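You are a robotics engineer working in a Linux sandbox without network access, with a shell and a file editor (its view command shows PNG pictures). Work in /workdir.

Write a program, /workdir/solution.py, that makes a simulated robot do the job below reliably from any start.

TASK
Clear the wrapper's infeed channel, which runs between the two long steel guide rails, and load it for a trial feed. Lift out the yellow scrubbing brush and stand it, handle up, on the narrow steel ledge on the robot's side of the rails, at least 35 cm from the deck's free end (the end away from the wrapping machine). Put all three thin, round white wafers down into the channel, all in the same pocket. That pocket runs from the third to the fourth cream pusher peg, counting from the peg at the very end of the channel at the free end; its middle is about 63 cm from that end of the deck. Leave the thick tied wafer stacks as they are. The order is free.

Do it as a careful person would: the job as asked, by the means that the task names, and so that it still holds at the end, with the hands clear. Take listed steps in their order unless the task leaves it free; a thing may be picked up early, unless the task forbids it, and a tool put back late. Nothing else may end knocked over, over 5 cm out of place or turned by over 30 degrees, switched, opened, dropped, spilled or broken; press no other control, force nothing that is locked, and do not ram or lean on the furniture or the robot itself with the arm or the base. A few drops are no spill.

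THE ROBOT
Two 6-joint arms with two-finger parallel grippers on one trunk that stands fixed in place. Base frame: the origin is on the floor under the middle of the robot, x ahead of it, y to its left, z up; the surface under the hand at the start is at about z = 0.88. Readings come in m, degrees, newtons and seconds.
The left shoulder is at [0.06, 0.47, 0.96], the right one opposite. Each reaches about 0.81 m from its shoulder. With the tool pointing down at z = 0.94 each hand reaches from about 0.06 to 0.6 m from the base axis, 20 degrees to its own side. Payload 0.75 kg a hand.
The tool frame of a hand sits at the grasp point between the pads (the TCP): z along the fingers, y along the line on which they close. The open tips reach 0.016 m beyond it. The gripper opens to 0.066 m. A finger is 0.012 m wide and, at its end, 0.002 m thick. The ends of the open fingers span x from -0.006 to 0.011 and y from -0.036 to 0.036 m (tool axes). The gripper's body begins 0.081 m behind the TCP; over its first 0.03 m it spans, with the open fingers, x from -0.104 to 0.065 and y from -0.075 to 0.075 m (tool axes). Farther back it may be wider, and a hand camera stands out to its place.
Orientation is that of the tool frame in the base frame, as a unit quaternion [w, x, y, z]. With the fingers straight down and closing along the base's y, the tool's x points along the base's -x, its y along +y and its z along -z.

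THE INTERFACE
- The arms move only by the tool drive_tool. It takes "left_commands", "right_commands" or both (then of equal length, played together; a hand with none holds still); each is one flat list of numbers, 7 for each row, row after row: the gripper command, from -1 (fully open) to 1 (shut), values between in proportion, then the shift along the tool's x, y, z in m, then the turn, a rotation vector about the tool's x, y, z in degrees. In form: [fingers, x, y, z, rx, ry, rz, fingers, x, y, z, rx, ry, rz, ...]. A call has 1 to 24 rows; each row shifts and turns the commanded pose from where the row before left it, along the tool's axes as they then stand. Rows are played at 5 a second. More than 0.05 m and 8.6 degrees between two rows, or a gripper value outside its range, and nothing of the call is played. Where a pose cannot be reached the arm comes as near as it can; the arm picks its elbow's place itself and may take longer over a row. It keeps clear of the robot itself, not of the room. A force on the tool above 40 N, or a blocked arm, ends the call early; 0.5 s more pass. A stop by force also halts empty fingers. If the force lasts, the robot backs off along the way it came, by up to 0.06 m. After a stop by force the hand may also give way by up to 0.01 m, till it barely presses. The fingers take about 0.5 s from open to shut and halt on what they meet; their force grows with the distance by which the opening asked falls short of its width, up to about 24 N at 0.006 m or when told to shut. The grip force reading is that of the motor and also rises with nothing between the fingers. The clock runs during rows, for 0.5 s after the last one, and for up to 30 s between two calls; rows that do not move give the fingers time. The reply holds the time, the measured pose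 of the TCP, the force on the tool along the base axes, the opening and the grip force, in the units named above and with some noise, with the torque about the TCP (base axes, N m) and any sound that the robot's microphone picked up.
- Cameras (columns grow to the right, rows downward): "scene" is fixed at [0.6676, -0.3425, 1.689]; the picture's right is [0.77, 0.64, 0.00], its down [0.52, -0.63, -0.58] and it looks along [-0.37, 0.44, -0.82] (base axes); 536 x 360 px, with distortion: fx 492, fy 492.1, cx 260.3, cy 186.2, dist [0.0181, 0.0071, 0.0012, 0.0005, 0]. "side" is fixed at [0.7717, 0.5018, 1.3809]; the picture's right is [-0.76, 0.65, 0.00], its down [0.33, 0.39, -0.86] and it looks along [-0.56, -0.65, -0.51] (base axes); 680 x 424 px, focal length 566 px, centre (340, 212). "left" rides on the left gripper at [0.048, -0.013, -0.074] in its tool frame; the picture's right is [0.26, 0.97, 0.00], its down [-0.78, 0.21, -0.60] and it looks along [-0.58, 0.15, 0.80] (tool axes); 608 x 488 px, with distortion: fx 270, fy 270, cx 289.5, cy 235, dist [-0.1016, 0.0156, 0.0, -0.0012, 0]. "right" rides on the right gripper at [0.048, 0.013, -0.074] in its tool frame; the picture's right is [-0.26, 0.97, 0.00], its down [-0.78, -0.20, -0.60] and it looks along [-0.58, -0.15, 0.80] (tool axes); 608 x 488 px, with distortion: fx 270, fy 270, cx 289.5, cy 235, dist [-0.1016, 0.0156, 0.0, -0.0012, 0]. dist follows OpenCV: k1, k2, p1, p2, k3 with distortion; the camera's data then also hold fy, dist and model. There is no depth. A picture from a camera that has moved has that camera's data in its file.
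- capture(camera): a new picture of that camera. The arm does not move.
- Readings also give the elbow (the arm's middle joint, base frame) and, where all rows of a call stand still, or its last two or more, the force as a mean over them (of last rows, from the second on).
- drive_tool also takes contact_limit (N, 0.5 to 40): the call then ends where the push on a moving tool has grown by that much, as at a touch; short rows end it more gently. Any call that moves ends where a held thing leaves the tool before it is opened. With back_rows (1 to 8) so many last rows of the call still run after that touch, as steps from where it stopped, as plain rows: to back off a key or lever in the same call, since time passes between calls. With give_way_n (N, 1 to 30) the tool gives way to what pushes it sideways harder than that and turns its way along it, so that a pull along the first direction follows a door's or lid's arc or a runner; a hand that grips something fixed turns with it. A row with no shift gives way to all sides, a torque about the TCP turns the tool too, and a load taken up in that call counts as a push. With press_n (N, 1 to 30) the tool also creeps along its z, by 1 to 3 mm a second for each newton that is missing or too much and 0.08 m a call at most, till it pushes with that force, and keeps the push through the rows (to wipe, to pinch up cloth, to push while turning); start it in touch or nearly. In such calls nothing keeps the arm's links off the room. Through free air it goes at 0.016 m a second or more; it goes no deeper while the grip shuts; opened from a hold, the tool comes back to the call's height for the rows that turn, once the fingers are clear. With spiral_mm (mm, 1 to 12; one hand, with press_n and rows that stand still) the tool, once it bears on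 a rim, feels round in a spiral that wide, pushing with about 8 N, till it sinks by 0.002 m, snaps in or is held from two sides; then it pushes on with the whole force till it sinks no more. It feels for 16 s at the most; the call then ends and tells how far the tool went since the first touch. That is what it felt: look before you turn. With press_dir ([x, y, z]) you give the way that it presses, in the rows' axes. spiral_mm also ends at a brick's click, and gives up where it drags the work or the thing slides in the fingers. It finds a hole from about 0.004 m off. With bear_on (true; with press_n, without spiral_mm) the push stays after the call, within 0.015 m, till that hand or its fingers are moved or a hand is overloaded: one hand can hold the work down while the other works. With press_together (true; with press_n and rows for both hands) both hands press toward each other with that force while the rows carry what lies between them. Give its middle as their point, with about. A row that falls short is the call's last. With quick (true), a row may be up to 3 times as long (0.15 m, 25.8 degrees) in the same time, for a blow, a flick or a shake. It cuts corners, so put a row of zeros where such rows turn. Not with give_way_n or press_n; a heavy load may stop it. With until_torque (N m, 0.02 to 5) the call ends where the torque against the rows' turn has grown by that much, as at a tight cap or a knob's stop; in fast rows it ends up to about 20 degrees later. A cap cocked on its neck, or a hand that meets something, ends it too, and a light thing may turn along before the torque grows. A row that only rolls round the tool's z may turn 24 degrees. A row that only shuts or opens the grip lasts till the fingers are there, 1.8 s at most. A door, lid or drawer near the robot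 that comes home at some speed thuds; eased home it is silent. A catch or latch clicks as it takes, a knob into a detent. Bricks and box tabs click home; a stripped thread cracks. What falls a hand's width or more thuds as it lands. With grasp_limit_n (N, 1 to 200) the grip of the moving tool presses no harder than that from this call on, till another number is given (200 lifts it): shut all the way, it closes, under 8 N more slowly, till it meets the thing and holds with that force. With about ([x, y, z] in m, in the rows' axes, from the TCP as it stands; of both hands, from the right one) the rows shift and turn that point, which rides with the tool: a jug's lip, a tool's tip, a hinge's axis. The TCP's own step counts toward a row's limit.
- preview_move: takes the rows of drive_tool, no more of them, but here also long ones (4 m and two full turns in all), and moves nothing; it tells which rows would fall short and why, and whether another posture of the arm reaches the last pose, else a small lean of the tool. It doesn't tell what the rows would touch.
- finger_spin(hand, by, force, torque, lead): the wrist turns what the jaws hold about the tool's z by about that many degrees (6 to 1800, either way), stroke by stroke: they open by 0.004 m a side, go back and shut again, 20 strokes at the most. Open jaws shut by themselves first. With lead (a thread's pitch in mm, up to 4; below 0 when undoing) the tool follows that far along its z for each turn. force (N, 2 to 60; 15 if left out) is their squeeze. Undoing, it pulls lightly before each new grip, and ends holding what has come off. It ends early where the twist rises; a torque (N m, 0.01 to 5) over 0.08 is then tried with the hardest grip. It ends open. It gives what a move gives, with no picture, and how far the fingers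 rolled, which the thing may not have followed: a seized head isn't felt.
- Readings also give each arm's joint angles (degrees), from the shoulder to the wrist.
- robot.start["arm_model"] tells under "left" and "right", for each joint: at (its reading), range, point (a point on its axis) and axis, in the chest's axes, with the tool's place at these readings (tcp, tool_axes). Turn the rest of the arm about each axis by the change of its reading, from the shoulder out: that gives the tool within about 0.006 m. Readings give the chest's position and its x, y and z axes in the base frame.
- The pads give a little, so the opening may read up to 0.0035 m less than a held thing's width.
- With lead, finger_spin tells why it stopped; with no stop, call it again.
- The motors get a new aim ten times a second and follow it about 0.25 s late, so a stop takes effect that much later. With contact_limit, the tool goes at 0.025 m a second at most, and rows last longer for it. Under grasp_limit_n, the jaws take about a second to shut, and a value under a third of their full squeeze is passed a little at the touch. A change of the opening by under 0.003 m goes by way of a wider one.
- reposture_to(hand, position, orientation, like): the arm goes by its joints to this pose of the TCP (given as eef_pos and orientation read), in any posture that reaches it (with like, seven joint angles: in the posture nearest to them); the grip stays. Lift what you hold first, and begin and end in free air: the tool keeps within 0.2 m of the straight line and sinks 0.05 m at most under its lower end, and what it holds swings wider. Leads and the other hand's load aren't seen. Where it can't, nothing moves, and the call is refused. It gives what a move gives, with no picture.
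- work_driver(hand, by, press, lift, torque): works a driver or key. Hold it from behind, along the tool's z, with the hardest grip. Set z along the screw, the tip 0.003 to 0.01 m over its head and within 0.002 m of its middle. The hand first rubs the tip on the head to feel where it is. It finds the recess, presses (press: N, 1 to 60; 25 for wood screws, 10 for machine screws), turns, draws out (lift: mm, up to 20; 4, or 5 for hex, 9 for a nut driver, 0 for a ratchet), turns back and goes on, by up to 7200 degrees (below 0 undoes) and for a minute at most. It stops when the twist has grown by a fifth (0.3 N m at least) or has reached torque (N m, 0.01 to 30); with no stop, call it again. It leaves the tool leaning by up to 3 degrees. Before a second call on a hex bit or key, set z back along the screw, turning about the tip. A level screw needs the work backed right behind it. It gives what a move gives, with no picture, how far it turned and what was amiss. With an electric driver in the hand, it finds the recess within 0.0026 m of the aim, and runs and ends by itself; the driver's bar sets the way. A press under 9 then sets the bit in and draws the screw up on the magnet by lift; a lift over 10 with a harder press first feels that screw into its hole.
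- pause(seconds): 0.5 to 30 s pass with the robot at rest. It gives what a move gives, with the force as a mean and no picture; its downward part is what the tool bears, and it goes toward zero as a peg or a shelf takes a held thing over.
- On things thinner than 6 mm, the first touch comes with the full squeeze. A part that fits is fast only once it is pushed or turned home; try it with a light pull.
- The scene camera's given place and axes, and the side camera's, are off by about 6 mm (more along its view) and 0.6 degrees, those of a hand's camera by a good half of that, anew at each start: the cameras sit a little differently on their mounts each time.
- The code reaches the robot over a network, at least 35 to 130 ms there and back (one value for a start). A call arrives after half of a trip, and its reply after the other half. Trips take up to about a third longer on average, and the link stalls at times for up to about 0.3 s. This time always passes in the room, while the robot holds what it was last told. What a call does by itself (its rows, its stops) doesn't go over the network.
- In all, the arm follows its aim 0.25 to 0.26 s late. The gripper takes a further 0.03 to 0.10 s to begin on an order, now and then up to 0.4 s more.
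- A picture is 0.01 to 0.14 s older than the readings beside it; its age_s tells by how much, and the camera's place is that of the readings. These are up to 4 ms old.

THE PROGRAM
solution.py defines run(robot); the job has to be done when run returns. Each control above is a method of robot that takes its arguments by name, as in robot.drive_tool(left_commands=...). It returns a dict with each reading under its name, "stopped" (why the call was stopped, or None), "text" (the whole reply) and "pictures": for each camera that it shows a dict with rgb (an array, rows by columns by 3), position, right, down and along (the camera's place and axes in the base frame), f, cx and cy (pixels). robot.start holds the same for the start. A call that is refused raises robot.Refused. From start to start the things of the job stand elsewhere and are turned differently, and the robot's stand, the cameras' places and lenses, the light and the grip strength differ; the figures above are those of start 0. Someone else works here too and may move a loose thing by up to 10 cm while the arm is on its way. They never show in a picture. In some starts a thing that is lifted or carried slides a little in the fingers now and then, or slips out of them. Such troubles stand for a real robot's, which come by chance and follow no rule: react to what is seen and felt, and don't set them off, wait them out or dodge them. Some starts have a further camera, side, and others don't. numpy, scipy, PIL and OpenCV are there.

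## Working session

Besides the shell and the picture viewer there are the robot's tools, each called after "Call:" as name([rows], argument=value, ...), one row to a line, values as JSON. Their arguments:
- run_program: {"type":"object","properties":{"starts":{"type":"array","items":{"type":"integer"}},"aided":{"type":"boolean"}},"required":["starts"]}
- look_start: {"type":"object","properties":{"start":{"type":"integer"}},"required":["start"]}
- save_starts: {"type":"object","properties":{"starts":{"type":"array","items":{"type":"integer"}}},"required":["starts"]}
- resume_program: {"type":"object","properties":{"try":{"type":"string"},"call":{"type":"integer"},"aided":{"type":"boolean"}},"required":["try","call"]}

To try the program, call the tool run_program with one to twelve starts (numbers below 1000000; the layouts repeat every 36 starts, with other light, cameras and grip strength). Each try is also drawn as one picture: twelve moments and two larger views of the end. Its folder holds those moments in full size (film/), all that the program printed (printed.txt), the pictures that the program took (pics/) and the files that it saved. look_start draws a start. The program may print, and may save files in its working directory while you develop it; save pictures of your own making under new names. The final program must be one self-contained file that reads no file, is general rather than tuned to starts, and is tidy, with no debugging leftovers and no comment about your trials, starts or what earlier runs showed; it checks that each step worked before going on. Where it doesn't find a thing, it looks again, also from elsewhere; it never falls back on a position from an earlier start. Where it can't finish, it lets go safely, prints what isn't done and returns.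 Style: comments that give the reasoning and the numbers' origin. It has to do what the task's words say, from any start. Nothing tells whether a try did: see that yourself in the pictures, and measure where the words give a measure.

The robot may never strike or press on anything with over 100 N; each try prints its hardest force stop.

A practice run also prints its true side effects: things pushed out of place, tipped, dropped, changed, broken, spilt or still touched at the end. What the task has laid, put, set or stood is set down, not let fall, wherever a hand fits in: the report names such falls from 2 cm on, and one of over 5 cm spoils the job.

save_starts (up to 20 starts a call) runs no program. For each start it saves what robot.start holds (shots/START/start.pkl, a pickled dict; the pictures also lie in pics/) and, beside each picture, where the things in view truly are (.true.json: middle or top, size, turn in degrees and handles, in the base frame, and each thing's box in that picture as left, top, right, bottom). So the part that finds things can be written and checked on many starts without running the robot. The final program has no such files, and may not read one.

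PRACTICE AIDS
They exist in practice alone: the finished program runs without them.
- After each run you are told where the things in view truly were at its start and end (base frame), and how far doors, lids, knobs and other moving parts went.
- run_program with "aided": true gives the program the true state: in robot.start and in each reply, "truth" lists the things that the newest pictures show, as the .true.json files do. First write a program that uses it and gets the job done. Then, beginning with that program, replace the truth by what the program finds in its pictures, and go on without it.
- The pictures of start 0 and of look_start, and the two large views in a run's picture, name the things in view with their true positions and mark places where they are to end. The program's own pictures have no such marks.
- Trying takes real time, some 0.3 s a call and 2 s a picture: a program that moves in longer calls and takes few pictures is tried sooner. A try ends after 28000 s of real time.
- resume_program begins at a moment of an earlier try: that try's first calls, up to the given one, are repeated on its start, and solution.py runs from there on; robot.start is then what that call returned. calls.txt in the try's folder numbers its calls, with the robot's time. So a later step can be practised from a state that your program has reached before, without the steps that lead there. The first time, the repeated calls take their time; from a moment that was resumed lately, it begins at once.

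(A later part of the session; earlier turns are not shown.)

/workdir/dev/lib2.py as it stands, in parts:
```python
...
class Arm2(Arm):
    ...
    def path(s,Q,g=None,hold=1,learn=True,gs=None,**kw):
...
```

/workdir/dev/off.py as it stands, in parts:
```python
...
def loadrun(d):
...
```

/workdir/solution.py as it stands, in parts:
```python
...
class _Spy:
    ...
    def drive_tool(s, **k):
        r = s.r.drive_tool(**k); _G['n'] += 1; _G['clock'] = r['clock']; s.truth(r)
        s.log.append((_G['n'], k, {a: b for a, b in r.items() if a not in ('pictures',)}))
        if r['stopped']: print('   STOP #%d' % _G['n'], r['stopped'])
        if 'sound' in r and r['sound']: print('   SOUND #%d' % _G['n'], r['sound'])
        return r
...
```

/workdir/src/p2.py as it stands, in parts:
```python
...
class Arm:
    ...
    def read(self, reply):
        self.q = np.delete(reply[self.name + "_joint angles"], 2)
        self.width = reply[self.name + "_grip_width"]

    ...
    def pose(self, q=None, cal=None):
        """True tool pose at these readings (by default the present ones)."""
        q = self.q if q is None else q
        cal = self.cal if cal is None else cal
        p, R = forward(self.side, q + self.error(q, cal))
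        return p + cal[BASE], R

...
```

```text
end 332 s, 188 calls                                                                                                                                                                                                                                                                                                                                                                                                                                                                                                                                                                                                                                                                                                                                                                                                                                                                                                                                                                                                                                                                                                                                                                                                                                                                                                                                                                                                                                                                                                                                                                                                                                                                                                                                                                                                                                                                                                                                                                                                                                                                                                                                                                                    .

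start 13: the program ran to its end; ended at 307 s after 176 calls; force stops 0; side effects: none; picture: runs/013_start13/film.png
truly, at the start (base frame, m): scrubbing brush middle [0.6, -0.228, 0.922], turned 90.0 degrees; rear ledge top [0.405, 0.07, 0.88], turned 90.0 degrees; single sago wafer middle [0.409, 0.067, 0.882], turned 20.0 degrees; tail feed pocket top [0.6, -0.223, 0.88], turned 90.0 degrees; single sago wafer middle [0.404, -0.154, 0.882], turned 12.0 degrees; single sago wafer middle [0.363, -0.257, 0.882], turned -168.0 degrees; medium tied wafer stack middle [0.4, 0.45, 0.917], turned 90.0 degrees; long tied wafer stack middle [0.4, 0.6, 0.917], turned 90.0 degrees; long tied wafer stack middle [0.6, 0.367, 0.916], turned 90.0 degrees; chain pusher middle [0.6, 0.53, 0.882], slid to -0.0 (shut -0.104, open 0.004); chain pusher middle [0.6, -0.33, 0.882], slid to -0.0 (shut -0.104, open 0.004); short tied wafer stack middle [0.6, 0.63, 0.916], turned 90.0 degrees; chain pusher middle [0.6, 0.315, 0.882], slid to -0.0 (shut -0.104, open 0.004); chain pusher middle [0.6, -0.546, 0.882], slid to -0.0 (shut -0.104, open 0.004); chain pusher middle [0.6, -0.115, 0.882], slid to -0.0 (shut -0.104, open 0.004); fanned tied wafer stack middle [0.6, 0.154, 0.916], turned 90.0 degrees
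truly, at the end (base frame, m): scrubbing brush middle [0.432, -0.397, 0.922], turned 90.0 degrees; rear ledge top [0.405, 0.07, 0.88], turned 90.0 degrees; single sago wafer middle [0.602, -0.18, 0.887], turned 104.0 degrees; tail feed pocket top [0.6, -0.223, 0.88], turned 90.0 degrees; single sago wafer middle [0.6, -0.179, 0.882], turned 87.0 degrees; single sago wafer middle [0.599, -0.182, 0.891], turned -90.0 degrees; medium tied wafer stack middle [0.4, 0.45, 0.917], turned 90.0 degrees; long tied wafer stack middle [0.4, 0.6, 0.917], turned 90.0 degrees; long tied wafer stack middle [0.6, 0.367, 0.916], turned 90.0 degrees; chain pusher middle [0.6, -0.546, 0.882], slid to -0.0 (shut -0.104, open 0.004); short tied wafer stack middle [0.6, 0.63, 0.916], turned 90.0 degrees; chain pusher middle [0.6, 0.53, 0.882], slid to -0.0 (shut -0.104, open 0.004)
truly, parts that move: chain pusher slides from -104 (shut) to 4 (open) mm: -0 at the start, -0 to -0 on the way, -0 at the end; sliding guide rail slides from 0 (shut) to 30 (open) mm: 0 at the start, 0 to 0 on the way, 0 at the end; tail clamp knob turns from 0 (shut) to 180 (open) degrees: 0 at the start, 0 to 0 on the way, 0 at the end; chain carrier slides from -460 (shut) to 1653 (open) mm: 0 at the start, 0 to 0 on the way, 0 at the end; chain carrier slides from -363 (shut) to 1749 (open) mm: 0 at the start, 0 to 0 on the way, 0 at the end; chain carrier slides from -244 (shut) to 1868 (open) mm: 0 at the start, 0 to 0 on the way, 0 at the end; chain pusher slides from -95 (shut) to 13 (open) mm: -0 at the start, -0 to -0 on the way, -0 at the end; chain carrier slides from -148 (shut) to 1965 (open) mm: 0 at the start, 0 to 0 on the way, 0 at the end
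] tilt 54 yaw -84.0
        TRUE wafer [ 0.596 -0.201  0.967] tilt 54 yaw -83.0
        TRUE wafer [ 0.599 -0.2    0.968] tilt 54 yaw -82.0
        TRUE wafer [ 0.6   -0.177  0.92 ] tilt 54 yaw -83.0
        TRUE wafer [ 0.602 -0.18   0.887] tilt 0 yaw 104.0
        TRUE wafer [ 0.599 -0.182  0.906] tilt 24 yaw -89.0
        TRUE wafer [ 0.599 -0.182  0.891] tilt 0 yaw -90.0
end 307 s, 176 calls                                                                                                                                                                                                                                                                                                                                                                                                                                                                                                                                                                                                                                                                                                                                                                                                                                                                                                                                                                                                                                                                                                                                                                                                                                                                                                                                                                                                                                                                                                                                                                                                                                                                                                                                                                                                                                                                                                                                                                                                                                                                                  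                                                                                                  .

start 14: the program ran to its end; ended at 408 s after 221 calls; force stops 0; side effects: none; picture: runs/013_start14/film.png
truly, at the start (base frame, m): scrubbing brush middle [0.55, 0.022, 0.922], turned 90.0 degrees; rear ledge top [0.355, 0.32, 0.88], turned 90.0 degrees; single sago wafer middle [0.379, 0.306, 0.882], turned 154.0 degrees; single sago wafer middle [0.32, 0.191, 0.882], turned -20.0 degrees; single sago wafer middle [0.395, -0.05, 0.882], turned 177.0 degrees; chain pusher middle [0.55, -0.08, 0.882], slid to -0.0 (shut -0.104, open 0.004); chain pusher middle [0.55, 0.135, 0.882], slid to -0.0 (shut -0.104, open 0.004); chain pusher middle [0.55, 0.35, 0.882], slid to -0.0 (shut -0.104, open 0.004); fanned tied wafer stack middle [0.55, 0.404, 0.916], turned 90.0 degrees; chain pusher middle [0.55, -0.295, 0.882], slid to -0.0 (shut -0.104, open 0.004); chain carrier middle [0.546, -0.177, 0.794], slid to 0.0 (shut -0.363, open 1.749); chain carrier middle [0.546, 0.253, 0.794], slid to 0.0 (shut -0.793, open 1.32); chain carrier middle [0.546, 0.038, 0.794], slid to 0.0 (shut -0.578, open 1.534); chain carrier middle [0.546, 0.135, 0.794], slid to 0.0 (shut -0.675, open 1.438); sliding guide rail middle [0.623, 0.387, 0.903], slid to 0.0 (shut 0.0, open 0.03)
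truly, at the end (base frame, m): scrubbing brush middle [0.397, 0.464, 0.922], turned 92.0 degrees; rear ledge top [0.355, 0.32, 0.88], turned 90.0 degrees; single sago wafer middle [0.547, -0.037, 0.891], turned 61.0 degrees; tail feed pocket top [0.55, 0.027, 0.88], turned 90.0 degrees; single sago wafer middle [0.547, -0.014, 0.882], turned -101.0 degrees; single sago wafer middle [0.552, -0.01, 0.887], turned 99.0 degrees; fanned tied wafer stack middle [0.55, 0.404, 0.916], turned 90.0 degrees; medium tied wafer stack middle [0.35, 0.7, 0.917], turned 90.0 degrees; long tied wafer stack middle [0.55, 0.617, 0.916], turned 90.0 degrees; chain pusher middle [0.55, 0.565, 0.882], slid to -0.0 (shut -0.104, open 0.004); chain pusher middle [0.55, -0.509, 0.873], slid to -0.0 (shut -0.095, open 0.013); chain pusher middle [0.55, 0.35, 0.882], slid to -0.0 (shut -0.104, open 0.004); sliding guide rail middle [0.623, 0.387, 0.903], slid to 0.0 (shut 0.0, open 0.03); chain pusher middle [0.55, -0.295, 0.882], slid to -0.0 (shut -0.104, open 0.004)
truly, parts that move: chain pusher slides from -104 (shut) to 4 (open) mm: -0 at the start, -0 to -0 on the way, -0 at the end; chain carrier slides from -363 (shut) to 1749 (open) mm: 0 at the start, 0 to 0 on the way, 0 at the end; chain carrier slides from -793 (shut) to 1320 (open) mm: 0 at the start, 0 to 0 on the way, 0 at the end; chain carrier slides from -578 (shut) to 1534 (open) mm: 0 at the start, 0 to 0 on the way, 0 at the end; chain carrier slides from -675 (shut) to 1438 (open) mm: 0 at the start, 0 to 0 on the way, 0 at the end; sliding guide rail slides from 0 (shut) to 30 (open) mm: 0 at the start, 0 to 0 on the way, 0 at the end; chain pusher slides from -95 (shut) to 13 (open) mm: -0 at the start, -0 to -0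 on the way, -0 at the end; chain carrier slides from -148 (shut) to 1965 (open) mm: 0 at the start, 0 to 0 on the way, 0 at the end
[0.547 0.02  0.963] tilt 46 yaw 53.0
        TRUE wafer [0.547 0.021 0.957] tilt 45 yaw 53.0
        TRUE wafer [0.55  0.019 0.967] tilt 45 yaw 55.0
        TRUE wafer [0.548 0.022 0.959] tilt 45 yaw 54.0
        TRUE wafer [0.55  0.02  0.966] tilt 45 yaw 55.0
        TRUE wafer [ 0.548 -0.018  0.917] tilt 45 yaw 54.0
        TRUE wafer [ 0.547 -0.037  0.891] tilt 0 yaw 61.0
end 408 s, 221 calls                                                                                                                                                                                                                                                                                                                                                                                                                                                                                                                                                                                                                                                                                                                                                                                                                                                                                                                                                                                                                                                                                                                                                                                                                                                                                                                                                                                                                                                                                                                                                                                                                                                                                                                                                                                                                                                                                                                                             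                                                                                                                                                                                                                                       .

start 17: the program ran to its end; ended at 322 s after 183 calls; force stops 0; side effects: none; picture: runs/013_start17/film.png
truly, at the start (base frame, m): scrubbing brush middle [0.55, 0.222, 0.922], turned 90.0 degrees; rear ledge top [0.355, 0.52, 0.88], turned 90.0 degrees; single sago wafer middle [0.329, 0.145, 0.882], turned 160.0 degrees; tail feed pocket top [0.55, 0.227, 0.88], turned 90.0 degrees; single sago wafer middle [0.325, 0.017, 0.882], turned -18.0 degrees; single sago wafer middle [0.386, -0.109, 0.882], turned 106.0 degrees; chain pusher middle [0.55, 0.335, 0.882], slid to -0.0 (shut -0.104, open 0.004); chain pusher middle [0.55, -0.095, 0.882], slid to -0.0 (shut -0.104, open 0.004); chain pusher middle [0.55, 0.12, 0.882], slid to -0.0 (shut -0.104, open 0.004); chain carrier middle [0.545, 0.335, 0.794], slid to 0.0 (shut -0.675, open 1.438); chain pusher middle [0.55, 0.55, 0.882], slid to -0.0 (shut -0.104, open 0.004); fanned tied wafer stack middle [0.55, 0.604, 0.916], turned 90.0 degrees; chain pusher middle [0.55, 0.239, 0.782], slid to -0.0 (shut -0.004, open 0.104); sliding guide rail middle [0.623, 0.588, 0.903], slid to 0.0 (shut 0.0, open 0.03); chain pusher middle [0.55, -0.308, 0.873], slid to -0.0 (shut -0.095, open 0.013); long tied wafer stack middle [0.75, 0.18, 0.917], turned 102.0 degrees
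truly, at the end (base frame, m): scrubbing brush middle [0.381, 0.511, 0.922], turned 90.0 degrees; rear ledge top [0.355, 0.52, 0.88], turned 90.0 degrees; single sago wafer middle [0.551, 0.178, 0.887], turned 78.0 degrees; tail feed pocket top [0.55, 0.227, 0.88], turned 90.0 degrees; single sago wafer middle [0.547, 0.192, 0.882], turned -102.0 degrees; single sago wafer middle [0.548, 0.186, 0.891], turned 25.0 degrees; fanned tied wafer stack middle [0.55, 0.604, 0.916], turned 90.0 degrees; chain pusher middle [0.55, 0.55, 0.882], slid to -0.0 (shut -0.104, open 0.004); chain pusher middle [0.55, 0.335, 0.882], slid to -0.0 (shut -0.104, open 0.004); sliding guide rail middle [0.623, 0.588, 0.903], slid to 0.0 (shut 0.0, open 0.03); chain pusher middle [0.55, -0.308, 0.873], slid to -0.0 (shut -0.095, open 0.013)
truly, parts that move: chain pusher slides from -104 (shut) to 4 (open) mm: -0 at the start, -0 to -0 on the way, -0 at the end; chain carrier slides from -675 (shut) to 1438 (open) mm: 0 at the start, 0 to 0 on the way, 0 at the end; chain pusher slides from -4 (shut) to 104 (open) mm: -0 at the start, -0 to -0 on the way, -0 at the end; sliding guide rail slides from 0 (shut) to 30 (open) mm: 0 at the start, 0 to 0 on the way, 0 at the end; chain pusher slides from -95 (shut) to 13 (open) mm: -0 at the start, -0 to -0 on the way, -0 at the end; tail clamp knob turns from 0 (shut) to 180 (open) degrees: 0 at the start, 0 to 0 on the way, 0 at the end; chain carrier slides from -793 (shut) to 1320 (open) mm: 0 at the start, 0 to 0 on the way, 0 at the end; chain carrier slides from -363 (shut) to 1749 (open) mm: 0 at the start, 0 to 0 on the way, 0 at the end
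wafer [0.55  0.204 0.969] tilt 57 yaw 19.0
        TRUE wafer [0.547 0.202 0.967] tilt 57 yaw 19.0
        TRUE wafer [0.551 0.204 0.972] tilt 57 yaw 19.0
        TRUE wafer [0.548 0.204 0.968] tilt 57 yaw 19.0
        TRUE wafer [0.548 0.182 0.922] tilt 57 yaw 19.0
        TRUE wafer [0.548 0.186 0.907] tilt 26 yaw 24.0
        TRUE wafer [0.548 0.186 0.891] tilt 0 yaw 25.0
end 322 s, 183 calls                                                                                                                                                                                                                                                                                                                                                                                                                                                                                                                                                                                                                                                                                                                                                                                                                                                                                                                                                                                                                                                                                                                                                                                                                                                                                                                                                                                                                                                                                                                                                                                                                                                                                                                                                                                                                                                                                                                                                                                                                                                                                  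                                                                                                  .

start 20: the program ran to its end; ended at 298 s after 162 calls; force stops 0; side effects: none; picture: runs/013_start20/film.png
truly, at the start (base frame, m): scrubbing brush middle [0.6, -0.078, 0.922], turned 90.0 degrees; rear ledge top [0.405, 0.22, 0.88], turned 90.0 degrees; single sago wafer middle [0.378, 0.194, 0.882], turned 134.0 degrees; tail feed pocket top [0.6, -0.073, 0.88], turned 90.0 degrees; single sago wafer middle [0.422, 0.064, 0.882], turned -99.0 degrees; single sago wafer middle [0.362, -0.103, 0.882], turned 107.0 degrees; chain pusher middle [0.6, -0.609, 0.873], slid to -0.0 (shut -0.095, open 0.013); chain pusher middle [0.6, 0.035, 0.882], slid to -0.0 (shut -0.104, open 0.004); chain pusher middle [0.6, 0.25, 0.882], slid to -0.0 (shut -0.104, open 0.004); fanned tied wafer stack middle [0.6, 0.304, 0.916], turned 90.0 degrees
truly, at the end (base frame, m): scrubbing brush middle [0.43, -0.245, 0.922], turned 90.0 degrees; rear ledge top [0.405, 0.22, 0.88], turned 90.0 degrees; single sago wafer middle [0.6, -0.028, 0.891], turned -145.0 degrees; tail feed pocket top [0.6, -0.073, 0.88], turned 90.0 degrees; single sago wafer middle [0.6, -0.026, 0.887], turned -20.0 degrees; single sago wafer middle [0.598, -0.028, 0.882], turned -172.0 degrees; medium tied wafer stack middle [0.4, 0.6, 0.917], turned 90.0 degrees; long tied wafer stack middle [0.6, 0.517, 0.916], turned 90.0 degrees; long tied wafer stack middle [0.4, 0.75, 0.917], turned 90.0 degrees; chain pusher middle [0.6, -0.395, 0.882], slid to -0.0 (shut -0.104, open 0.004); chain pusher middle [0.6, 0.465, 0.882], slid to -0.0 (shut -0.104, open 0.004); fanned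 tied wafer stack middle [0.6, 0.304, 0.916], turned 90.0 degrees
truly, parts that move: chain pusher slides from -95 (shut) to 13 (open) mm: -0 at the start, -0 to -0 on the way, -0 at the end; chain pusher slides from -104 (shut) to 4 (open) mm: -0 at the start, -0 to -0 on the way, -0 at the end; sliding guide rail slides from 0 (shut) to 30 (open) mm: 0 at the start, 0 to 0 on the way, 0 at the end; chain carrier slides from -363 (shut) to 1749 (open) mm: 0 at the start, 0 to 0 on the way, 0 at the end; tail clamp knob turns from 0 (shut) to 180 (open) degrees: 0 at the start, 0 to 0 on the way, 0 at the end; chain carrier slides from -460 (shut) to 1653 (open) mm: 0 at the start, 0 to 0 on the way, 0 at the end; chain carrier slides from -244 (shut) to 1868 (open) mm: 0 at the start, 0 to 0 on the way, 0 at the end; chain carrier slides from -793 (shut) to 1320 (open) mm: 0 at the start, 0 to 0 on the way, 0 at the end
t 57 yaw 163.0
        TRUE wafer [ 0.597 -0.064  0.965] tilt 46 yaw -156.0
        TRUE wafer [ 0.599 -0.064  0.965] tilt 46 yaw -156.0
        TRUE wafer [ 0.6   -0.028  0.917] tilt 45 yaw -156.0
        TRUE wafer [ 0.601 -0.028  0.91 ] tilt 32 yaw -149.0
        TRUE wafer [ 0.6   -0.026  0.887] tilt 0 yaw -20.0
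        TRUE wafer [ 0.6   -0.028  0.891] tilt 0 yaw -145.0
end 298 s, 162 calls                                                                                                                                                                                                                                                                                                                                                                                                                                                                                                                                                                                                                                                                                                                                                                                                                                                                                                                                                                                                                                                                                                                                                                                                                                                                                                                                                                                                                                                                                                                                                                                                                                                                                                                                                                                                                                                                                                                                                                                                                                                                                                                                                                                    .

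start 29: the program ran to its end; ended at 311 s after 168 calls; force stops 0; side effects: none; picture: runs/013_start29/film.png
truly, at the start (base frame, m): scrubbing brush middle [0.552, -0.187, 0.922], turned 99.0 degrees; rear ledge top [0.355, 0.12, 0.88], turned 90.0 degrees; single sago wafer middle [0.369, 0.009, 0.882], turned 163.0 degrees; single sago wafer middle [0.391, -0.311, 0.882], turned 122.0 degrees; single sago wafer middle [0.333, -0.437, 0.882], turned -118.0 degrees; medium tied wafer stack middle [0.35, 0.5, 0.917], turned 90.0 degrees; long tied wafer stack middle [0.55, 0.417, 0.916], turned 90.0 degrees; long tied wafer stack middle [0.35, 0.65, 0.917], turned 90.0 degrees; chain pusher middle [0.55, 0.365, 0.882], slid to -0.0 (shut -0.104, open 0.004); chain pusher middle [0.55, 0.58, 0.882], slid to -0.0 (shut -0.104, open 0.004); chain pusher middle [0.55, -0.28, 0.882], slid to -0.0 (shut -0.104, open 0.004); chain pusher middle [0.55, -0.495, 0.882], slid to -0.0 (shut -0.104, open 0.004); short tied wafer stack middle [0.55, 0.68, 0.916], turned 90.0 degrees; fanned tied wafer stack middle [0.55, 0.204, 0.916], turned 90.0 degrees; wafer crumb middle [0.452, -0.038, 0.926], turned 95.0 degrees; long tied wafer stack middle [0.74, 0.42, 0.917], turned 98.0 degrees
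truly, at the end (base frame, m): scrubbing brush middle [0.381, 0.172, 0.922], turned 90.0 degrees; rear ledge top [0.355, 0.12, 0.88], turned 90.0 degrees; single sago wafer middle [0.548, -0.126, 0.882], turned -117.0 degrees; tail feed pocket top [0.55, -0.173, 0.88], turned 90.0 degrees; single sago wafer middle [0.548, -0.127, 0.887], turned -156.0 degrees; single sago wafer middle [0.547, -0.133, 0.891], turned -37.0 degrees; medium tied wafer stack middle [0.35, 0.5, 0.917], turned 90.0 degrees; long tied wafer stack middle [0.35, 0.65, 0.917], turned 90.0 degrees; long tied wafer stack middle [0.55, 0.417, 0.916], turned 90.0 degrees; chain pusher middle [0.55, -0.495, 0.882], slid to -0.0 (shut -0.104, open 0.004); chain pusher middle [0.55, 0.365, 0.882], slid to -0.0 (shut -0.104, open 0.004); chain pusher middle [0.55, 0.58, 0.882], slid to -0.0 (shut -0.104, open 0.004); short tied wafer stack middle [0.55, 0.68, 0.916], turned 90.0 degrees; chain pusher middle [0.55, -0.28, 0.882], slid to -0.0 (shut -0.104, open 0.004)
truly, parts that move: chain pusher slides from -104 (shut) to 4 (open) mm: -0 at the start, -0 to -0 on the way, -0 at the end; sliding guide rail slides from 0 (shut) to 30 (open) mm: 0 at the start, 0 to 0 on the way, 0 at the end; chain pusher slides from -95 (shut) to 13 (open) mm: -0 at the start, -0 to -0 on the way, -0 at the end; tail clamp knob turns from 0 (shut) to 180 (open) degrees: 0 at the start, 0 to 0 on the way, 0 at the end; chain carrier slides from -244 (shut) to 1868 (open) mm: 0 at the start, 0 to 0 on the way, 0 at the end; chain carrier slides from -148 (shut) to 1965 (open) mm: 0 at the start, 0 to 0 on the way, 0 at the end; chain carrier slides from -363 (shut) to 1749 (open) mm: 0 at the start, 0 to 0 on the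 way, 0 at the end; chain pusher slides from -4 (shut) to 104 (open) mm: -0 at the start, -0 to -0 on the way, -0 at the end
 tilt 51 yaw -27.0
        TRUE wafer [ 0.549 -0.156  0.964] tilt 51 yaw -27.0
        TRUE wafer [ 0.548 -0.128  0.887] tilt 1 yaw -156.0
        TRUE wafer [ 0.549 -0.127  0.918] tilt 51 yaw -27.0
        TRUE wafer [ 0.548 -0.127  0.887] tilt 0 yaw -156.0
        TRUE wafer [ 0.547 -0.133  0.906] tilt 24 yaw -36.0
        TRUE wafer [ 0.547 -0.133  0.891] tilt 0 yaw -37.0
end 311 s, 168 calls                                                                                                                                                                                                                                                                                                                                                                                                                                                                                                                                                                                                                                                                                                                                                                                                                                                                                                                                                                                                                                                                                                                                                                                                                                                                                                                                                                                                                                                                                                                                                                                                                                                                                                                                                                                                                                                                                                                                                     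                                                                                                                                                                                                                               .

start 32: the program ran to its end; ended at 320 s after 181 calls; force stops 0; side effects: none; picture: runs/013_start32/film.png
truly, at the start (base frame, m): scrubbing brush middle [0.65, 0.122, 0.922], turned 90.0 degrees; rear ledge top [0.455, 0.42, 0.88], turned 90.0 degrees; single sago wafer middle [0.444, 0.203, 0.882], turned 101.0 degrees; tail feed pocket top [0.65, 0.127, 0.88], turned 90.0 degrees; single sago wafer middle [0.403, -0.028, 0.882], turned -88.0 degrees; single sago wafer middle [0.5, -0.078, 0.882], turned 102.0 degrees; chain pusher middle [0.65, 0.235, 0.882], slid to -0.0 (shut -0.104, open 0.004); chain pusher middle [0.65, 0.02, 0.882], slid to -0.0 (shut -0.104, open 0.004)
truly, at the end (base frame, m): scrubbing brush middle [0.498, 0.408, 0.922], turned 91.0 degrees; single sago wafer middle [0.653, 0.079, 0.887], turned 48.0 degrees; tail feed pocket top [0.65, 0.127, 0.88], turned 90.0 degrees; single sago wafer middle [0.653, 0.084, 0.882], turned -141.0 degrees; single sago wafer middle [0.653, 0.084, 0.891], turned 47.0 degrees; fanned tied wafer stack middle [0.65, 0.504, 0.916], turned 90.0 degrees
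truly, parts that move: chain pusher slides from -104 (shut) to 4 (open) mm: -0 at the start, -0 to -0 on the way, -0 at the end; sliding guide rail slides from 0 (shut) to 30 (open) mm: 0 at the start, 0 to 0 on the way, 0 at the end; chain carrier slides from -890 (shut) to 1223 (open) mm: 0 at the start, 0 to 0 on the way, 0 at the end; chain carrier slides from -793 (shut) to 1320 (open) mm: 0 at the start, 0 to 0 on the way, 0 at the end; chain carrier slides from -675 (shut) to 1438 (open) mm: 0 at the start, 0 to 0 on the way, 0 at the end; chain carrier slides from -578 (shut) to 1534 (open) mm: 0 at the start, 0 to 0 on the way, 0 at the end; chain carrier slides from -460 (shut) to 1653 (open) mm: 0 at the start, 0 to 0 on the way, 0 at the end; chain pusher slides from -95 (shut) to 13 (open) mm: -0 at the start, -0 to -0 on the way, -0 at the end
E wafer [0.656 0.11  0.961] tilt 51 yaw 47.0
        TRUE wafer [0.657 0.106 0.97 ] tilt 50 yaw 47.0
        TRUE wafer [0.653 0.08  0.887] tilt 0 yaw 48.0
        TRUE wafer [0.657 0.078 0.919] tilt 50 yaw 47.0
        TRUE wafer [0.653 0.079 0.887] tilt 0 yaw 48.0
        TRUE wafer [0.656 0.078 0.916] tilt 43 yaw 49.0
        TRUE wafer [0.653 0.084 0.891] tilt 0 yaw 47.0
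end 320 s, 181 calls                                                                                                                                                                                                                                                                                                                                                                                                                                                                                                                                                                                                                                                                                                                                                                                                                                                                                                                                                                                                                                                                                                                                                                                                                                                                                                                                                                                                                                                                                                                                                                                                                                                                                                                                                                                                                                                                                                                                                                                                                                                                                                                                                                                    .

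start 34: the program ran to its end; ended at 366 s after 205 calls; force stops 0; side effects: none; picture: runs/013_start34/film.png
truly, at the start (base frame, m): scrubbing brush middle [0.7, 0.272, 0.922], turned 90.0 degrees; rear ledge top [0.505, 0.57, 0.88], turned 90.0 degrees; single sago wafer middle [0.46, 0.301, 0.882], turned -97.0 degrees; single sago wafer middle [0.542, 0.053, 0.882], turned 87.0 degrees; single sago wafer middle [0.472, -0.057, 0.882], turned 119.0 degrees; chain pusher middle [0.7, 0.17, 0.882], slid to -0.0 (shut -0.104, open 0.004); chain pusher middle [0.7, 0.385, 0.882], slid to -0.0 (shut -0.104, open 0.004)
truly, at the end (base frame, m): scrubbing brush middle [0.532, 0.561, 0.922], turned 89.0 degrees; rear ledge top [0.505, 0.57, 0.88], turned 90.0 degrees; single sago wafer middle [0.703, 0.226, 0.887], turned -146.0 degrees; tail feed pocket top [0.7, 0.277, 0.88], turned 90.0 degrees; single sago wafer middle [0.702, 0.233, 0.891], turned 41.0 degrees; single sago wafer middle [0.703, 0.232, 0.882], turned 64.0 degrees
truly, parts that move: chain pusher slides from -104 (shut) to 4 (open) mm: -0 at the start, -0 to -0 on the way, -0 at the end; chain carrier slides from -675 (shut) to 1438 (open) mm: 0 at the start, 0 to 0 on the way, 0 at the end; chain carrier slides from -578 (shut) to 1534 (open) mm: 0 at the start, 0 to 0 on the way, 0 at the end; sliding guide rail slides from 0 (shut) to 30 (open) mm: 0 at the start, 0 to 0 on the way, 0 at the end; chain carrier slides from -460 (shut) to 1653 (open) mm: 0 at the start, 0 to 0 on the way, 0 at the end; chain carrier slides from -363 (shut) to 1749 (open) mm: 0 at the start, 0 to 0 on the way, 0 at the end; chain pusher slides from -4 (shut) to 104 (open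) mm: -0 at the start, -0 to -0 on the way, -0 at the end; chain carrier slides from -244 (shut) to 1868 (open) mm: 0 at the start, 0 to 0 on the way, 0 at the end
afer [0.707 0.255 0.959] tilt 52 yaw 43.0
        TRUE wafer [0.703 0.228 0.886] tilt 2 yaw -146.0
        TRUE wafer [0.708 0.23  0.917] tilt 50 yaw 44.0
        TRUE wafer [0.703 0.232 0.882] tilt 1 yaw 64.0
        TRUE wafer [0.703 0.226 0.887] tilt 0 yaw -146.0
        TRUE wafer [0.706 0.23  0.915] tilt 41 yaw 43.0
        TRUE wafer [0.702 0.233 0.891] tilt 0 yaw 41.0
end 366 s, 205 calls                                                                                                                                                                                                                                                                                                                                                                                                                                                                                                                                                                                                                                                                                                                                                                                                                                                                                                                                                                                                                                                                                                                                                                                                                                                                                                                                                                                                                                                                                                                                                                                                                                                                                                                                                                                                                                                                                                              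                                                                                                                                                                                                                                                                      .
```

```bash
cd /workdir; for d in $(ls -d runs/* | tail -12); do echo == $d; grep -E "Setback|STOP|SOUND|Error|^end" $d/printed.txt | cut -c1-150 | sed 's/  */ /g'; done
```

```text
== runs/013_start1
Setback: a wafer is not where it was
end 360 s, 210 calls 
== runs/013_start13
end 307 s, 176 calls 
== runs/013_start14
Setback: a wafer is not where it was
end 408 s, 221 calls 
== runs/013_start17
end 322 s, 183 calls 
== runs/013_start2
Setback: a wafer is not where it was
end 336 s, 176 calls 
== runs/013_start20
end 298 s, 162 calls 
== runs/013_start29
end 311 s, 168 calls 
== runs/013_start3
end 330 s, 189 calls 
== runs/013_start32
end 320 s, 181 calls 
== runs/013_start34
Setback: a wafer is not where it was
end 366 s, 205 calls 
== runs/013_start5
 STOP #118 stopped in row 2 (right hand): the force on the tool passed its limit at 40 N (the readings are from after the stop); the commanded pose 
Setback: the right arm stopped: stopped in row 2 (right hand): the force on the tool passed its limit at 40 N (the readings are from after the stop); 
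end 321 s, 185 calls 
== runs/013_start8
end 332 s, 188 calls 
```

```bash
cd /workdir; for n in 5 14 32; do echo == $n; grep -E "brush|Setback|STOP" runs/013_start$n/printed.txt | cut -c1-130 | sed 's/  */ /g'; done; grep -B12 -A14 STOP runs/013_start5/printed.txt | cut -c1-330 | sed 's/  */ /g'
```

```text
== 5
 TRUE brush [ 0.653 -0.167 0.922] tilt 0 yaw 88.0
 62.0 #40 >move_brush
 62.0 #40 >find_brush
 brush [ 0.6578 -0.1699 0.88 ] [0.0301 0.9995 0. ] [0. 0. 1.]
 TRUE brush [ 0.649 -0.167 0.922] tilt 0 yaw 89.0
 TRUE brush [ 0.476 -0.279 0.943] tilt 1 yaw 91.0
 TRUE brush [ 0.476 -0.347 0.93 ] tilt 0 yaw 91.0
 TRUE brush [ 0.477 -0.347 0.932] tilt 0 yaw 91.0
 TRUE brush [ 0.479 -0.346 0.935] tilt 0 yaw 91.0
 TRUE brush [ 0.479 -0.346 0.923] tilt 1 yaw 91.0
 TRUE brush [ 0.478 -0.346 0.922] tilt 0 yaw 91.0
 119.7 #78 >find_brush
 brush [ 0.483 -0.3489 0.88 ] [-0.0327 0.9995 0. ] [0. 0. 1.]
 TRUE brush [ 0.483 -0.295 0.922] tilt 0 yaw 91.0
 TRUE brush [ 0.498 -0.299 0.922] tilt 0 yaw 81.0
 STOP #118 stopped in row 2 (right hand): the force on the tool passed its limit at 40 N (the readings are from after the stop);
Setback: the right arm stopped: stopped in row 2 (right hand): the force on the tool passed its limit at 40 N (the readings are fr
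== 14
 TRUE brush [0.55 0.022 0.922] tilt 0 yaw 90.0
 85.2 #52 >move_brush
 85.2 #52 >find_brush
 brush [0.5495 0.0214 0.88 ] [-0.0094 1. 0. ] [0. 0. 1.]
 TRUE brush [0.551 0.022 0.922] tilt 1 yaw 90.0
 TRUE brush [0.392 0.131 0.945] tilt 26 yaw 84.0
 TRUE brush [0.393 0.445 0.941] tilt 26 yaw 85.0
 TRUE brush [0.394 0.445 0.94 ] tilt 25 yaw 85.0
 TRUE brush [0.393 0.445 0.939] tilt 25 yaw 85.0
 TRUE brush [0.394 0.445 0.939] tilt 24 yaw 85.0
 TRUE brush [0.393 0.461 0.928] tilt 17 yaw 89.0
 TRUE brush [0.399 0.461 0.926] tilt 9 yaw 89.0
 TRUE brush [0.397 0.464 0.922] tilt 0 yaw 92.0
 135.7 #78 >find_brush
 brush [0.3967 0.4661 0.88 ] [-0.0407 0.9992 0. ] [0. 0. 1.]
Setback: a wafer is not where it was
== 32
 TRUE brush [0.65 0.122 0.922] tilt 0 yaw 90.0
 64.9 #40 >move_brush
 64.9 #40 >find_brush
 brush [0.6531 0.1234 0.88 ] [-0.0157 0.9999 0. ] [0. 0. 1.]
 TRUE brush [0.652 0.121 0.923] tilt 1 yaw 90.0
 TRUE brush [0.487 0.231 0.936] tilt 19 yaw 84.0
 TRUE brush [0.489 0.406 0.929] tilt 19 yaw 86.0
 TRUE brush [0.489 0.407 0.928] tilt 18 yaw 86.0
 TRUE brush [0.488 0.407 0.928] tilt 18 yaw 86.0
 TRUE brush [0.493 0.407 0.927] tilt 13 yaw 87.0
 TRUE brush [0.498 0.408 0.922] tilt 0 yaw 91.0
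 113.1 #66 >find_brush
 brush [0.5025 0.4114 0.88 ] [-0.0203 0.9998 0. ] [0. 0. 1.]
 TRUE wafer [ 0.462 -0.16 0.93 ] tilt 51 yaw 45.0
 TRUE wafer [ 0.657 -0.16 0.965] tilt 52 yaw 44.0
 TRUE wafer [ 0.657 -0.159 0.966] tilt 51 yaw 44.0
 TRUE wafer [ 0.656 -0.157 0.961] tilt 51 yaw 45.0
 TRUE wafer [ 0.656 -0.158 0.965] tilt 51 yaw 45.0
 TRUE wafer [ 0.657 -0.124 0.91 ] tilt 51 yaw 45.0
 TRUE wafer [ 0.655 -0.126 0.906] tilt 42 yaw 43.0
 TRUE wafer [ 0.652 -0.133 0.882] tilt 0 yaw 49.0
 178.9 #110 >load_wafer
 178.9 #110 >bring_to_edge
 178.9 #110 >slide right [[0.4881 0.066 ],[0.3904 0.06 ]] <(3, 3)> [ 43.2615 43.8621 49.3961 34.4018 60.4364 -130.4443]
 185.1 #113 <find_wafer [[0.4877 0.0653],V113]
 STOP #118 stopped in row 2 (right hand): the force on the tool passed its limit at 40 N (the readings are from after the stop); the commanded pose is now the measured one
Setback: the right arm stopped: stopped in row 2 (right hand): the force on the tool passed its limit at 40 N (the readings are from after the stop); the commanded pose is now the measured one
 191.2 #118 >recover
 TRUE wafer [0.482 0.067 0.882] tilt 0 yaw -151.0
 TRUE wafer [0.482 0.065 0.882] tilt 0 yaw -151.0
 195.4 #120 >load_wafer
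 195.4 #120 >bring_to_edge
 195.4 #120 >slide right [[0.4877 0.0653],[0.3904 0.06 ]] <(3, 3)> [ 43.2425 43.6252 49.8315 34.466 60.2697 -130.5722]
 200.4 #123 <find_wafer [[0.4867 0.0626],V123]
 TRUE wafer [0.483 0.067 0.882] tilt 0 yaw -151.0
 TRUE wafer [0.389 0.064 0.882] tilt 0 yaw -151.0
 TRUE wafer [0.388 0.064 0.882] tilt 0 yaw -151.0
 TRUE wafer [0.388 0.065 0.882] tilt 0 yaw -151.0
 213.1 #132 <find_wafer [[0.3932 0.061 ],V132]
 213.1 #132 <slide [[0.3932 0.061 ],V132]
```

```bash
cd /workdir; cat > dev/calls.py <<'E'
import sys; sys.path.insert(0,'/workdir/dev')
from off import *
J,V,log=loadrun(sys.argv[1]); a,b=int(sys.argv[2]),int(sys.argv[3])
for n,k,r in log:
    if a<=n<=b:
        name=[x for x in k if x.endswith('commands')][0].split('_')[0]; arm=J.left if name=='left' else J.right; arm.read(r); p,R=arm.pose()
        tr=[(t['name'][-5:],t['centre'],t.get('tilt'),t.get('yaw')) for t in r.get('truth') or [] if t['name'] in ('scrubbing brush','single sago wafer') and np.linalg.norm(np.array(t['centre'])-p)<0.2]
        print(n,name[0],len(k[name+'_commands'])//7,'p',p.round(3),'z',R[:,2].round(2),'q2 %.0f'%arm.q[2],'w %.4f'%arm.width,'F',r[name+'_contact_force'],*tr,r['text'].split('sound')[-1][:60] if 'sound' in r['text'] else '')
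E
python3 dev/calls.py 013_start5 76 102; echo; python3 dev/calls.py 013_start14 60 74;echo;  python3 dev/calls.py 013_start32 48 62
```

```text
76 r 6 p [ 0.486 -0.351  0.952] z [ 0.55  0.22 -0.81] q2 119 w 0.0213 F [1.9, 1.2, 7.2] ('brush', [0.479, -0.346, 0.923], 1, 91.0) ('wafer', [0.403, -0.22, 0.882], 0, -1.0) 
77 r 6 p [ 0.486 -0.351  0.951] z [ 0.55  0.22 -0.81] q2 119 w 0.0543 F [1.8, 0.9, 5.5] ('brush', [0.478, -0.346, 0.922], 0, 91.0) ('wafer', [0.403, -0.22, 0.882], 0, -1.0) 
78 r 7 p [ 0.474 -0.356  1.011] z [ 0.55  0.22 -0.81] q2 114 w 0.0543 F [-0.6, 1.1, -10.4] ('brush', [0.478, -0.346, 0.922], 0, 91.0) 
79 r 14 p [ 0.449 -0.358  1.142] z [ 0.12  0.07 -0.99] q2 67 w 0.0662 F [-16.7, -4.8, -13.6] 
81 r 3 p [ 0.492 -0.359  1.11 ] z [-0.09  0.06 -0.99] q2 46 w 0.0662 F [-26.6, -3.1, -16.5] ('brush', [0.478, -0.346, 0.922], 0, 91.0) 
83 r 5 p [ 0.467 -0.282  1.094] z [ 0.06 -0.37 -0.93] q2 50 w 0.0662 F [7.5, 4.8, 8.6] ('brush', [0.478, -0.346, 0.922], 0, 91.0) 
85 r 6 p [ 0.437 -0.221  0.965] z [-0.   -0.14 -0.99] q2 77 w 0.0000 F [20.2, 12.7, 4.3] ('brush', [0.483, -0.295, 0.922], 0, 91.0) ('wafer', [0.472, -0.088, 0.882], 0, -81.0) ('wafer', [0.403, -0.22, 0.882], 0, -1.0) 
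86 r 4 p [ 0.436 -0.221  0.965] z [-0.   -0.14 -0.99] q2 77 w 0.0000 F [19.5, 12.2, 3.1] ('brush', [0.483, -0.295, 0.922], 0, 91.0) ('wafer', [0.472, -0.088, 0.882], 0, -81.0) ('wafer', [0.403, -0.22, 0.882], 0, -1.0) 
88 r 5 p [ 0.416 -0.222  0.913] z [ 0.   -0.14 -0.99] q2 88 w 0.0000 F [11.1, 8.3, 2.8] ('brush', [0.483, -0.295, 0.922], 0, 91.0) ('wafer', [0.472, -0.088, 0.882], 0, -81.0) ('wafer', [0.403, -0.22, 0.882], 0, -1.0) 
89 r 5 p [ 0.417 -0.222  0.9  ] z [ 0.01 -0.14 -0.99] q2 90 w 0.0000 F [8.9, 6.6, 18.5] ('brush', [0.483, -0.295, 0.922], 0, 91.0) ('wafer', [0.472, -0.088, 0.882], 0, -81.0) ('wafer', [0.403, -0.22, 0.882], 0, -1.0) 
90 r 3 p [ 0.404 -0.22   0.9  ] z [ 0.02 -0.14 -0.99] q2 93 w 0.0000 F [17.1, 11.0, 4.4] ('brush', [0.483, -0.295, 0.922], 0, 91.0) ('wafer', [0.472, -0.088, 0.882], 0, -81.0) ('wafer', [0.391, -0.218, 0.882], 0, -1.0) 
91 r 3 p [ 0.399 -0.219  0.9  ] z [ 0.02 -0.14 -0.99] q2 94 w 0.0000 F [16.4, 10.8, 4.0] ('brush', [0.483, -0.295, 0.922], 0, 91.0) ('wafer', [0.472, -0.088, 0.882], 0, -81.0) ('wafer', [0.387, -0.216, 0.882], 0, 0.0) 
92 r 2 p [ 0.399 -0.219  0.9  ] z [ 0.01 -0.13 -0.99] q2 94 w 0.0000 F [-12.5, -7.3, 7.7] ('brush', [0.483, -0.295, 0.922], 0, 91.0) ('wafer', [0.472, -0.088, 0.882], 0, -81.0) ('wafer', [0.387, -0.216, 0.882], 0, 0.0) 
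93 r 7 p [ 0.399 -0.222  0.913] z [-0.   -0.14 -0.99] q2 92 w 0.0000 F [-2.2, -0.5, -10.0] ('brush', [0.483, -0.295, 0.922], 0, 91.0) ('wafer', [0.472, -0.088, 0.882], 0, -81.0) ('wafer', [0.387, -0.217, 0.882], 0, 0.0) 
94 r 4 p [ 0.419 -0.22   0.966] z [-0.   -0.14 -0.99] q2 81 w 0.0000 F [-16.7, -10.1, -6.0] ('brush', [0.483, -0.295, 0.922], 0, 91.0) ('wafer', [0.472, -0.088, 0.882], 0, -81.0) ('wafer', [0.387, -0.217, 0.882], 0, 0.0) 
96 r 18 p [ 0.329 -0.221  0.989] z [ 0.96 -0.   -0.28] q2 138 w 0.0659 F [4.7, 13.5, -4.7] ('brush', [0.483, -0.295, 0.922], 0, 91.0) ('wafer', [0.387, -0.217, 0.882], 0, 0.0) 
97 r 6 p [ 0.33  -0.22   0.905] z [ 0.96 -0.   -0.28] q2 141 w 0.0659 F [2.9, 3.8, 6.1] ('brush', [0.483, -0.295, 0.922], 0, 91.0) ('wafer', [0.472, -0.088, 0.882], 0, -81.0) ('wafer', [0.387, -0.217, 0.882], 0, 0.0) 
98 r 6 p [ 0.364 -0.223  0.902] z [ 0.96 -0.   -0.28] q2 138 w 0.0659 F [-6.5, -10.3, 5.2] ('brush', [0.483, -0.295, 0.922], 0, 91.0) ('wafer', [0.472, -0.088, 0.882], 0, -81.0) ('wafer', [0.387, -0.217, 0.882], 0, 0.0) 
99 r 2 p [ 0.365 -0.22   0.903] z [ 0.96  0.   -0.28] q2 138 w 0.0659 F [-2.8, -1.8, -10.2] ('brush', [0.483, -0.295, 0.922], 0, 91.0) ('wafer', [0.472, -0.088, 0.882], 0, -81.0) ('wafer', [0.387, -0.217, 0.882], 0, 0.0) 
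100 r 5 p [ 0.365 -0.222  0.917] z [ 0.96 -0.01 -0.28] q2 138 w 0.0659 F [-2.0, -1.7, -11.4] ('brush', [0.483, -0.295, 0.922], 0, 91.0) ('wafer', [0.472, -0.088, 0.882], 0, -81.0) ('wafer', [0.387, -0.217, 0.885], 5, 0.0) 
101 r 8 p [ 0.357 -0.22   0.902] z [ 0.96 -0.   -0.28] q2 138 w 0.0037 F [2.8, 4.2, 6.8] ('brush', [0.483, -0.295, 0.922], 0, 91.0) ('wafer', [0.472, -0.088, 0.882], 0, -81.0) ('wafer', [0.389, -0.215, 0.893], 17, -3.0) 
102 r 24 p [ 0.451 -0.183  0.959] z [ 0.41  0.48 -0.78] q2 110 w 0.0037 F [-14.3, -7.1, -1.5] ('brush', [0.498, -0.299, 0.922], 0, 81.0) ('wafer', [0.472, -0.088, 0.882], 0, -81.0) ('wafer', [0.462, -0.16, 0.93], 51, 45.0) 

60 l 18 p [0.542 0.053 1.013] z [ 0.16 -0.66 -0.73] q2 50 w 0.0660 F [-20.3, 13.6, -3.7] ('brush', [0.55, 0.022, 0.922], 0, 90.0) 
62 l 4 p [0.545 0.04  0.97 ] z [ 0.16 -0.66 -0.74] q2 52 w 0.0537 F [-17.6, 13.7, -1.9] ('brush', [0.55, 0.022, 0.922], 0, 90.0) ('wafer', [0.395, -0.05, 0.882], 0, 177.0) 
63 l 2 p [0.545 0.039 0.972] z [ 0.16 -0.66 -0.73] q2 52 w 0.0537 F [-17.2, 11.5, -0.7] ('brush', [0.55, 0.022, 0.922], 0, 90.0) ('wafer', [0.395, -0.05, 0.882], 0, 177.0) 
64 l 2 p [0.546 0.038 0.975] z [ 0.16 -0.66 -0.74] q2 50 w 0.0537 F [-21.6, 16.0, -4.2] ('brush', [0.55, 0.022, 0.922], 0, 90.0) ('wafer', [0.395, -0.05, 0.882], 0, 177.0) 
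65 l 2 p [0.544 0.037 0.969] z [ 0.16 -0.66 -0.74] q2 52 w 0.0537 F [26.7, -15.9, 1.9] ('brush', [0.55, 0.022, 0.922], 0, 90.0) ('wafer', [0.395, -0.05, 0.882], 0, 177.0) 
66 l 2 p [0.545 0.037 0.975] z [ 0.16 -0.66 -0.73] q2 51 w 0.0537 F [3.1, -2.1, -6.4] ('brush', [0.55, 0.022, 0.922], 0, 90.0) ('wafer', [0.395, -0.05, 0.882], 0, 177.0) 
67 l 5 p [0.55  0.022 0.958] z [ 0.17 -0.66 -0.73] q2 47 w 0.0537 F [-21.6, 16.3, -2.0] ('brush', [0.55, 0.022, 0.922], 0, 90.0) ('wafer', [0.395, -0.05, 0.882], 0, 177.0) 
68 l 2 p [0.551 0.021 0.956] z [ 0.17 -0.66 -0.73] q2 46 w 0.0537 F [-21.5, 16.2, -3.2] ('brush', [0.55, 0.022, 0.922], 0, 90.0) ('wafer', [0.395, -0.05, 0.882], 0, 177.0) 
69 l 4 p [0.551 0.021 0.956] z [ 0.17 -0.66 -0.73] q2 46 w 0.0241 F [2.0, -0.3, 4.8] ('brush', [0.551, 0.022, 0.922], 1, 90.0) ('wafer', [0.395, -0.05, 0.882], 0, 177.0) 
70 l 24 p [0.378 0.139 0.973] z [ 0.15 -0.66 -0.74] q2 112 w 0.0233 F [12.4, -10.5, -4.0] ('brush', [0.392, 0.131, 0.945], 26, 84.0) ('wafer', [0.379, 0.306, 0.882], 0, 154.0) ('wafer', [0.32, 0.191, 0.882], 0, -20.0) 
71 l 20 p [0.381 0.453 0.968] z [ 0.16 -0.67 -0.73] q2 122 w 0.0233 F [-1.3, 0.2, 15.6] ('brush', [0.393, 0.445, 0.941], 26, 85.0) ('wafer', [0.379, 0.306, 0.882], 0, 154.0) 
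72 l 2 p [0.381 0.452 0.967] z [ 0.16 -0.67 -0.73] q2 122 w 0.0233 F [-1.3, -2.6, 20.0] ('brush', [0.394, 0.445, 0.94], 25, 85.0) ('wafer', [0.379, 0.306, 0.882], 0, 154.0) 
73 l 2 p [0.381 0.452 0.967] z [ 0.16 -0.67 -0.73] q2 122 w 0.0233 F [-8.9, -7.5, 18.3] ('brush', [0.394, 0.445, 0.94], 25, 85.0) ('wafer', [0.379, 0.306, 0.882], 0, 154.0) 
74 l 2 p [0.381 0.452 0.967] z [ 0.16 -0.67 -0.73] q2 122 w 0.0229 F [-4.0, -7.6, 21.8] ('brush', [0.393, 0.445, 0.939], 25, 85.0) ('wafer', [0.379, 0.306, 0.882], 0, 154.0) 

48 l 24 p [0.636 0.187 1.015] z [ 0.24 -0.74 -0.62] q2 54 w 0.0660 F [-16.8, 4.7, -0.9] ('brush', [0.65, 0.122, 0.922], 0, 90.0) 
49 l 11 p [0.639 0.163 1.001] z [ 0.27 -0.75 -0.6 ] q2 55 w 0.0660 F [-15.5, 4.4, -1.0] ('brush', [0.65, 0.122, 0.922], 0, 90.0) 
51 l 4 p [0.646 0.143 0.975] z [ 0.28 -0.76 -0.59] q2 53 w 0.0539 F [-22.5, 7.9, 0.5] ('brush', [0.65, 0.122, 0.922], 0, 90.0) 
52 l 2 p [0.648 0.141 0.975] z [ 0.28 -0.76 -0.59] q2 52 w 0.0539 F [-12.2, 4.3, 1.5] ('brush', [0.65, 0.122, 0.922], 0, 90.0) 
53 l 2 p [0.642 0.142 0.963] z [ 0.26 -0.76 -0.6 ] q2 54 w 0.0539 F [-9.4, 2.4, 1.3] ('brush', [0.65, 0.122, 0.922], 0, 90.0) 
54 l 2 p [0.648 0.141 0.972] z [ 0.28 -0.76 -0.59] q2 52 w 0.0539 F [-9.2, 3.2, 1.7] ('brush', [0.65, 0.122, 0.922], 0, 90.0) 
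55 l 2 p [0.645 0.142 0.965] z [ 0.27 -0.76 -0.6 ] q2 53 w 0.0539 F [26.2, -7.8, -1.7] ('brush', [0.65, 0.122, 0.922], 0, 90.0) 
56 l 5 p [0.654 0.124 0.956] z [ 0.28 -0.75 -0.59] q2 47 w 0.0539 F [-19.6, 7.2, 0.6] ('brush', [0.65, 0.122, 0.922], 0, 90.0) 
57 l 4 p [0.656 0.123 0.956] z [ 0.28 -0.75 -0.59] q2 46 w 0.0247 F [-1.7, 0.9, 3.8] ('brush', [0.652, 0.121, 0.923], 1, 90.0) 
58 l 24 p [0.483 0.237 0.974] z [ 0.26 -0.76 -0.6 ] q2 111 w 0.0244 F [15.8, -4.1, -5.5] ('brush', [0.487, 0.231, 0.936], 19, 84.0) ('wafer', [0.444, 0.203, 0.882], 0, 101.0) 
59 l 12 p [0.484 0.41  0.966] z [ 0.27 -0.76 -0.59] q2 111 w 0.0244 F [1.9, -0.6, 9.0] ('brush', [0.489, 0.406, 0.929], 19, 86.0) 
60 l 2 p [0.485 0.411 0.966] z [ 0.27 -0.76 -0.59] q2 111 w 0.0244 F [4.9, 1.0, 9.7] ('brush', [0.489, 0.407, 0.928], 18, 86.0) 
61 l 2 p [0.484 0.411 0.965] z [ 0.27 -0.76 -0.59] q2 111 w 0.0244 F [2.9, -1.6, 8.6] ('brush', [0.489, 0.407, 0.928], 18, 86.0) 
62 l 2 p [0.484 0.411 0.965] z [ 0.27 -0.76 -0.59] q2 111 w 0.0244 F [-0.3, -3.1, 6.8] ('brush', [0.489, 0.407, 0.928], 18, 86.0) 
```

```bash
cd /workdir; grep -h "TRUE brush" runs/013_start{1,2,3,8,13,17,20,29,34}/printed.txt | awk '{print $(NF-2)}' | sort -n | uniq -c; python3 - <<'E'
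import sys; sys.path.insert(0,'/workdir/dev')
from off import *
J,V,log=loadrun('013_start32'); rows=[k for n,k,r in log if n==58][0]['left_commands']
open('solution.py','w').write('''
rows=%r
def run(robot):
    for i in range(0,24,2):
        r=robot.drive_tool(left_commands=rows[7*i:7*i+14])
        print(i,r['left_eef_pos'],r['left_grip_width'],[(t['centre'],t['tilt'],t['yaw']) for t in r['truth'] if t['name']=='scrubbing brush'])
'''%rows)
E
```

```text
     29 0
     14 1
     11 2
```

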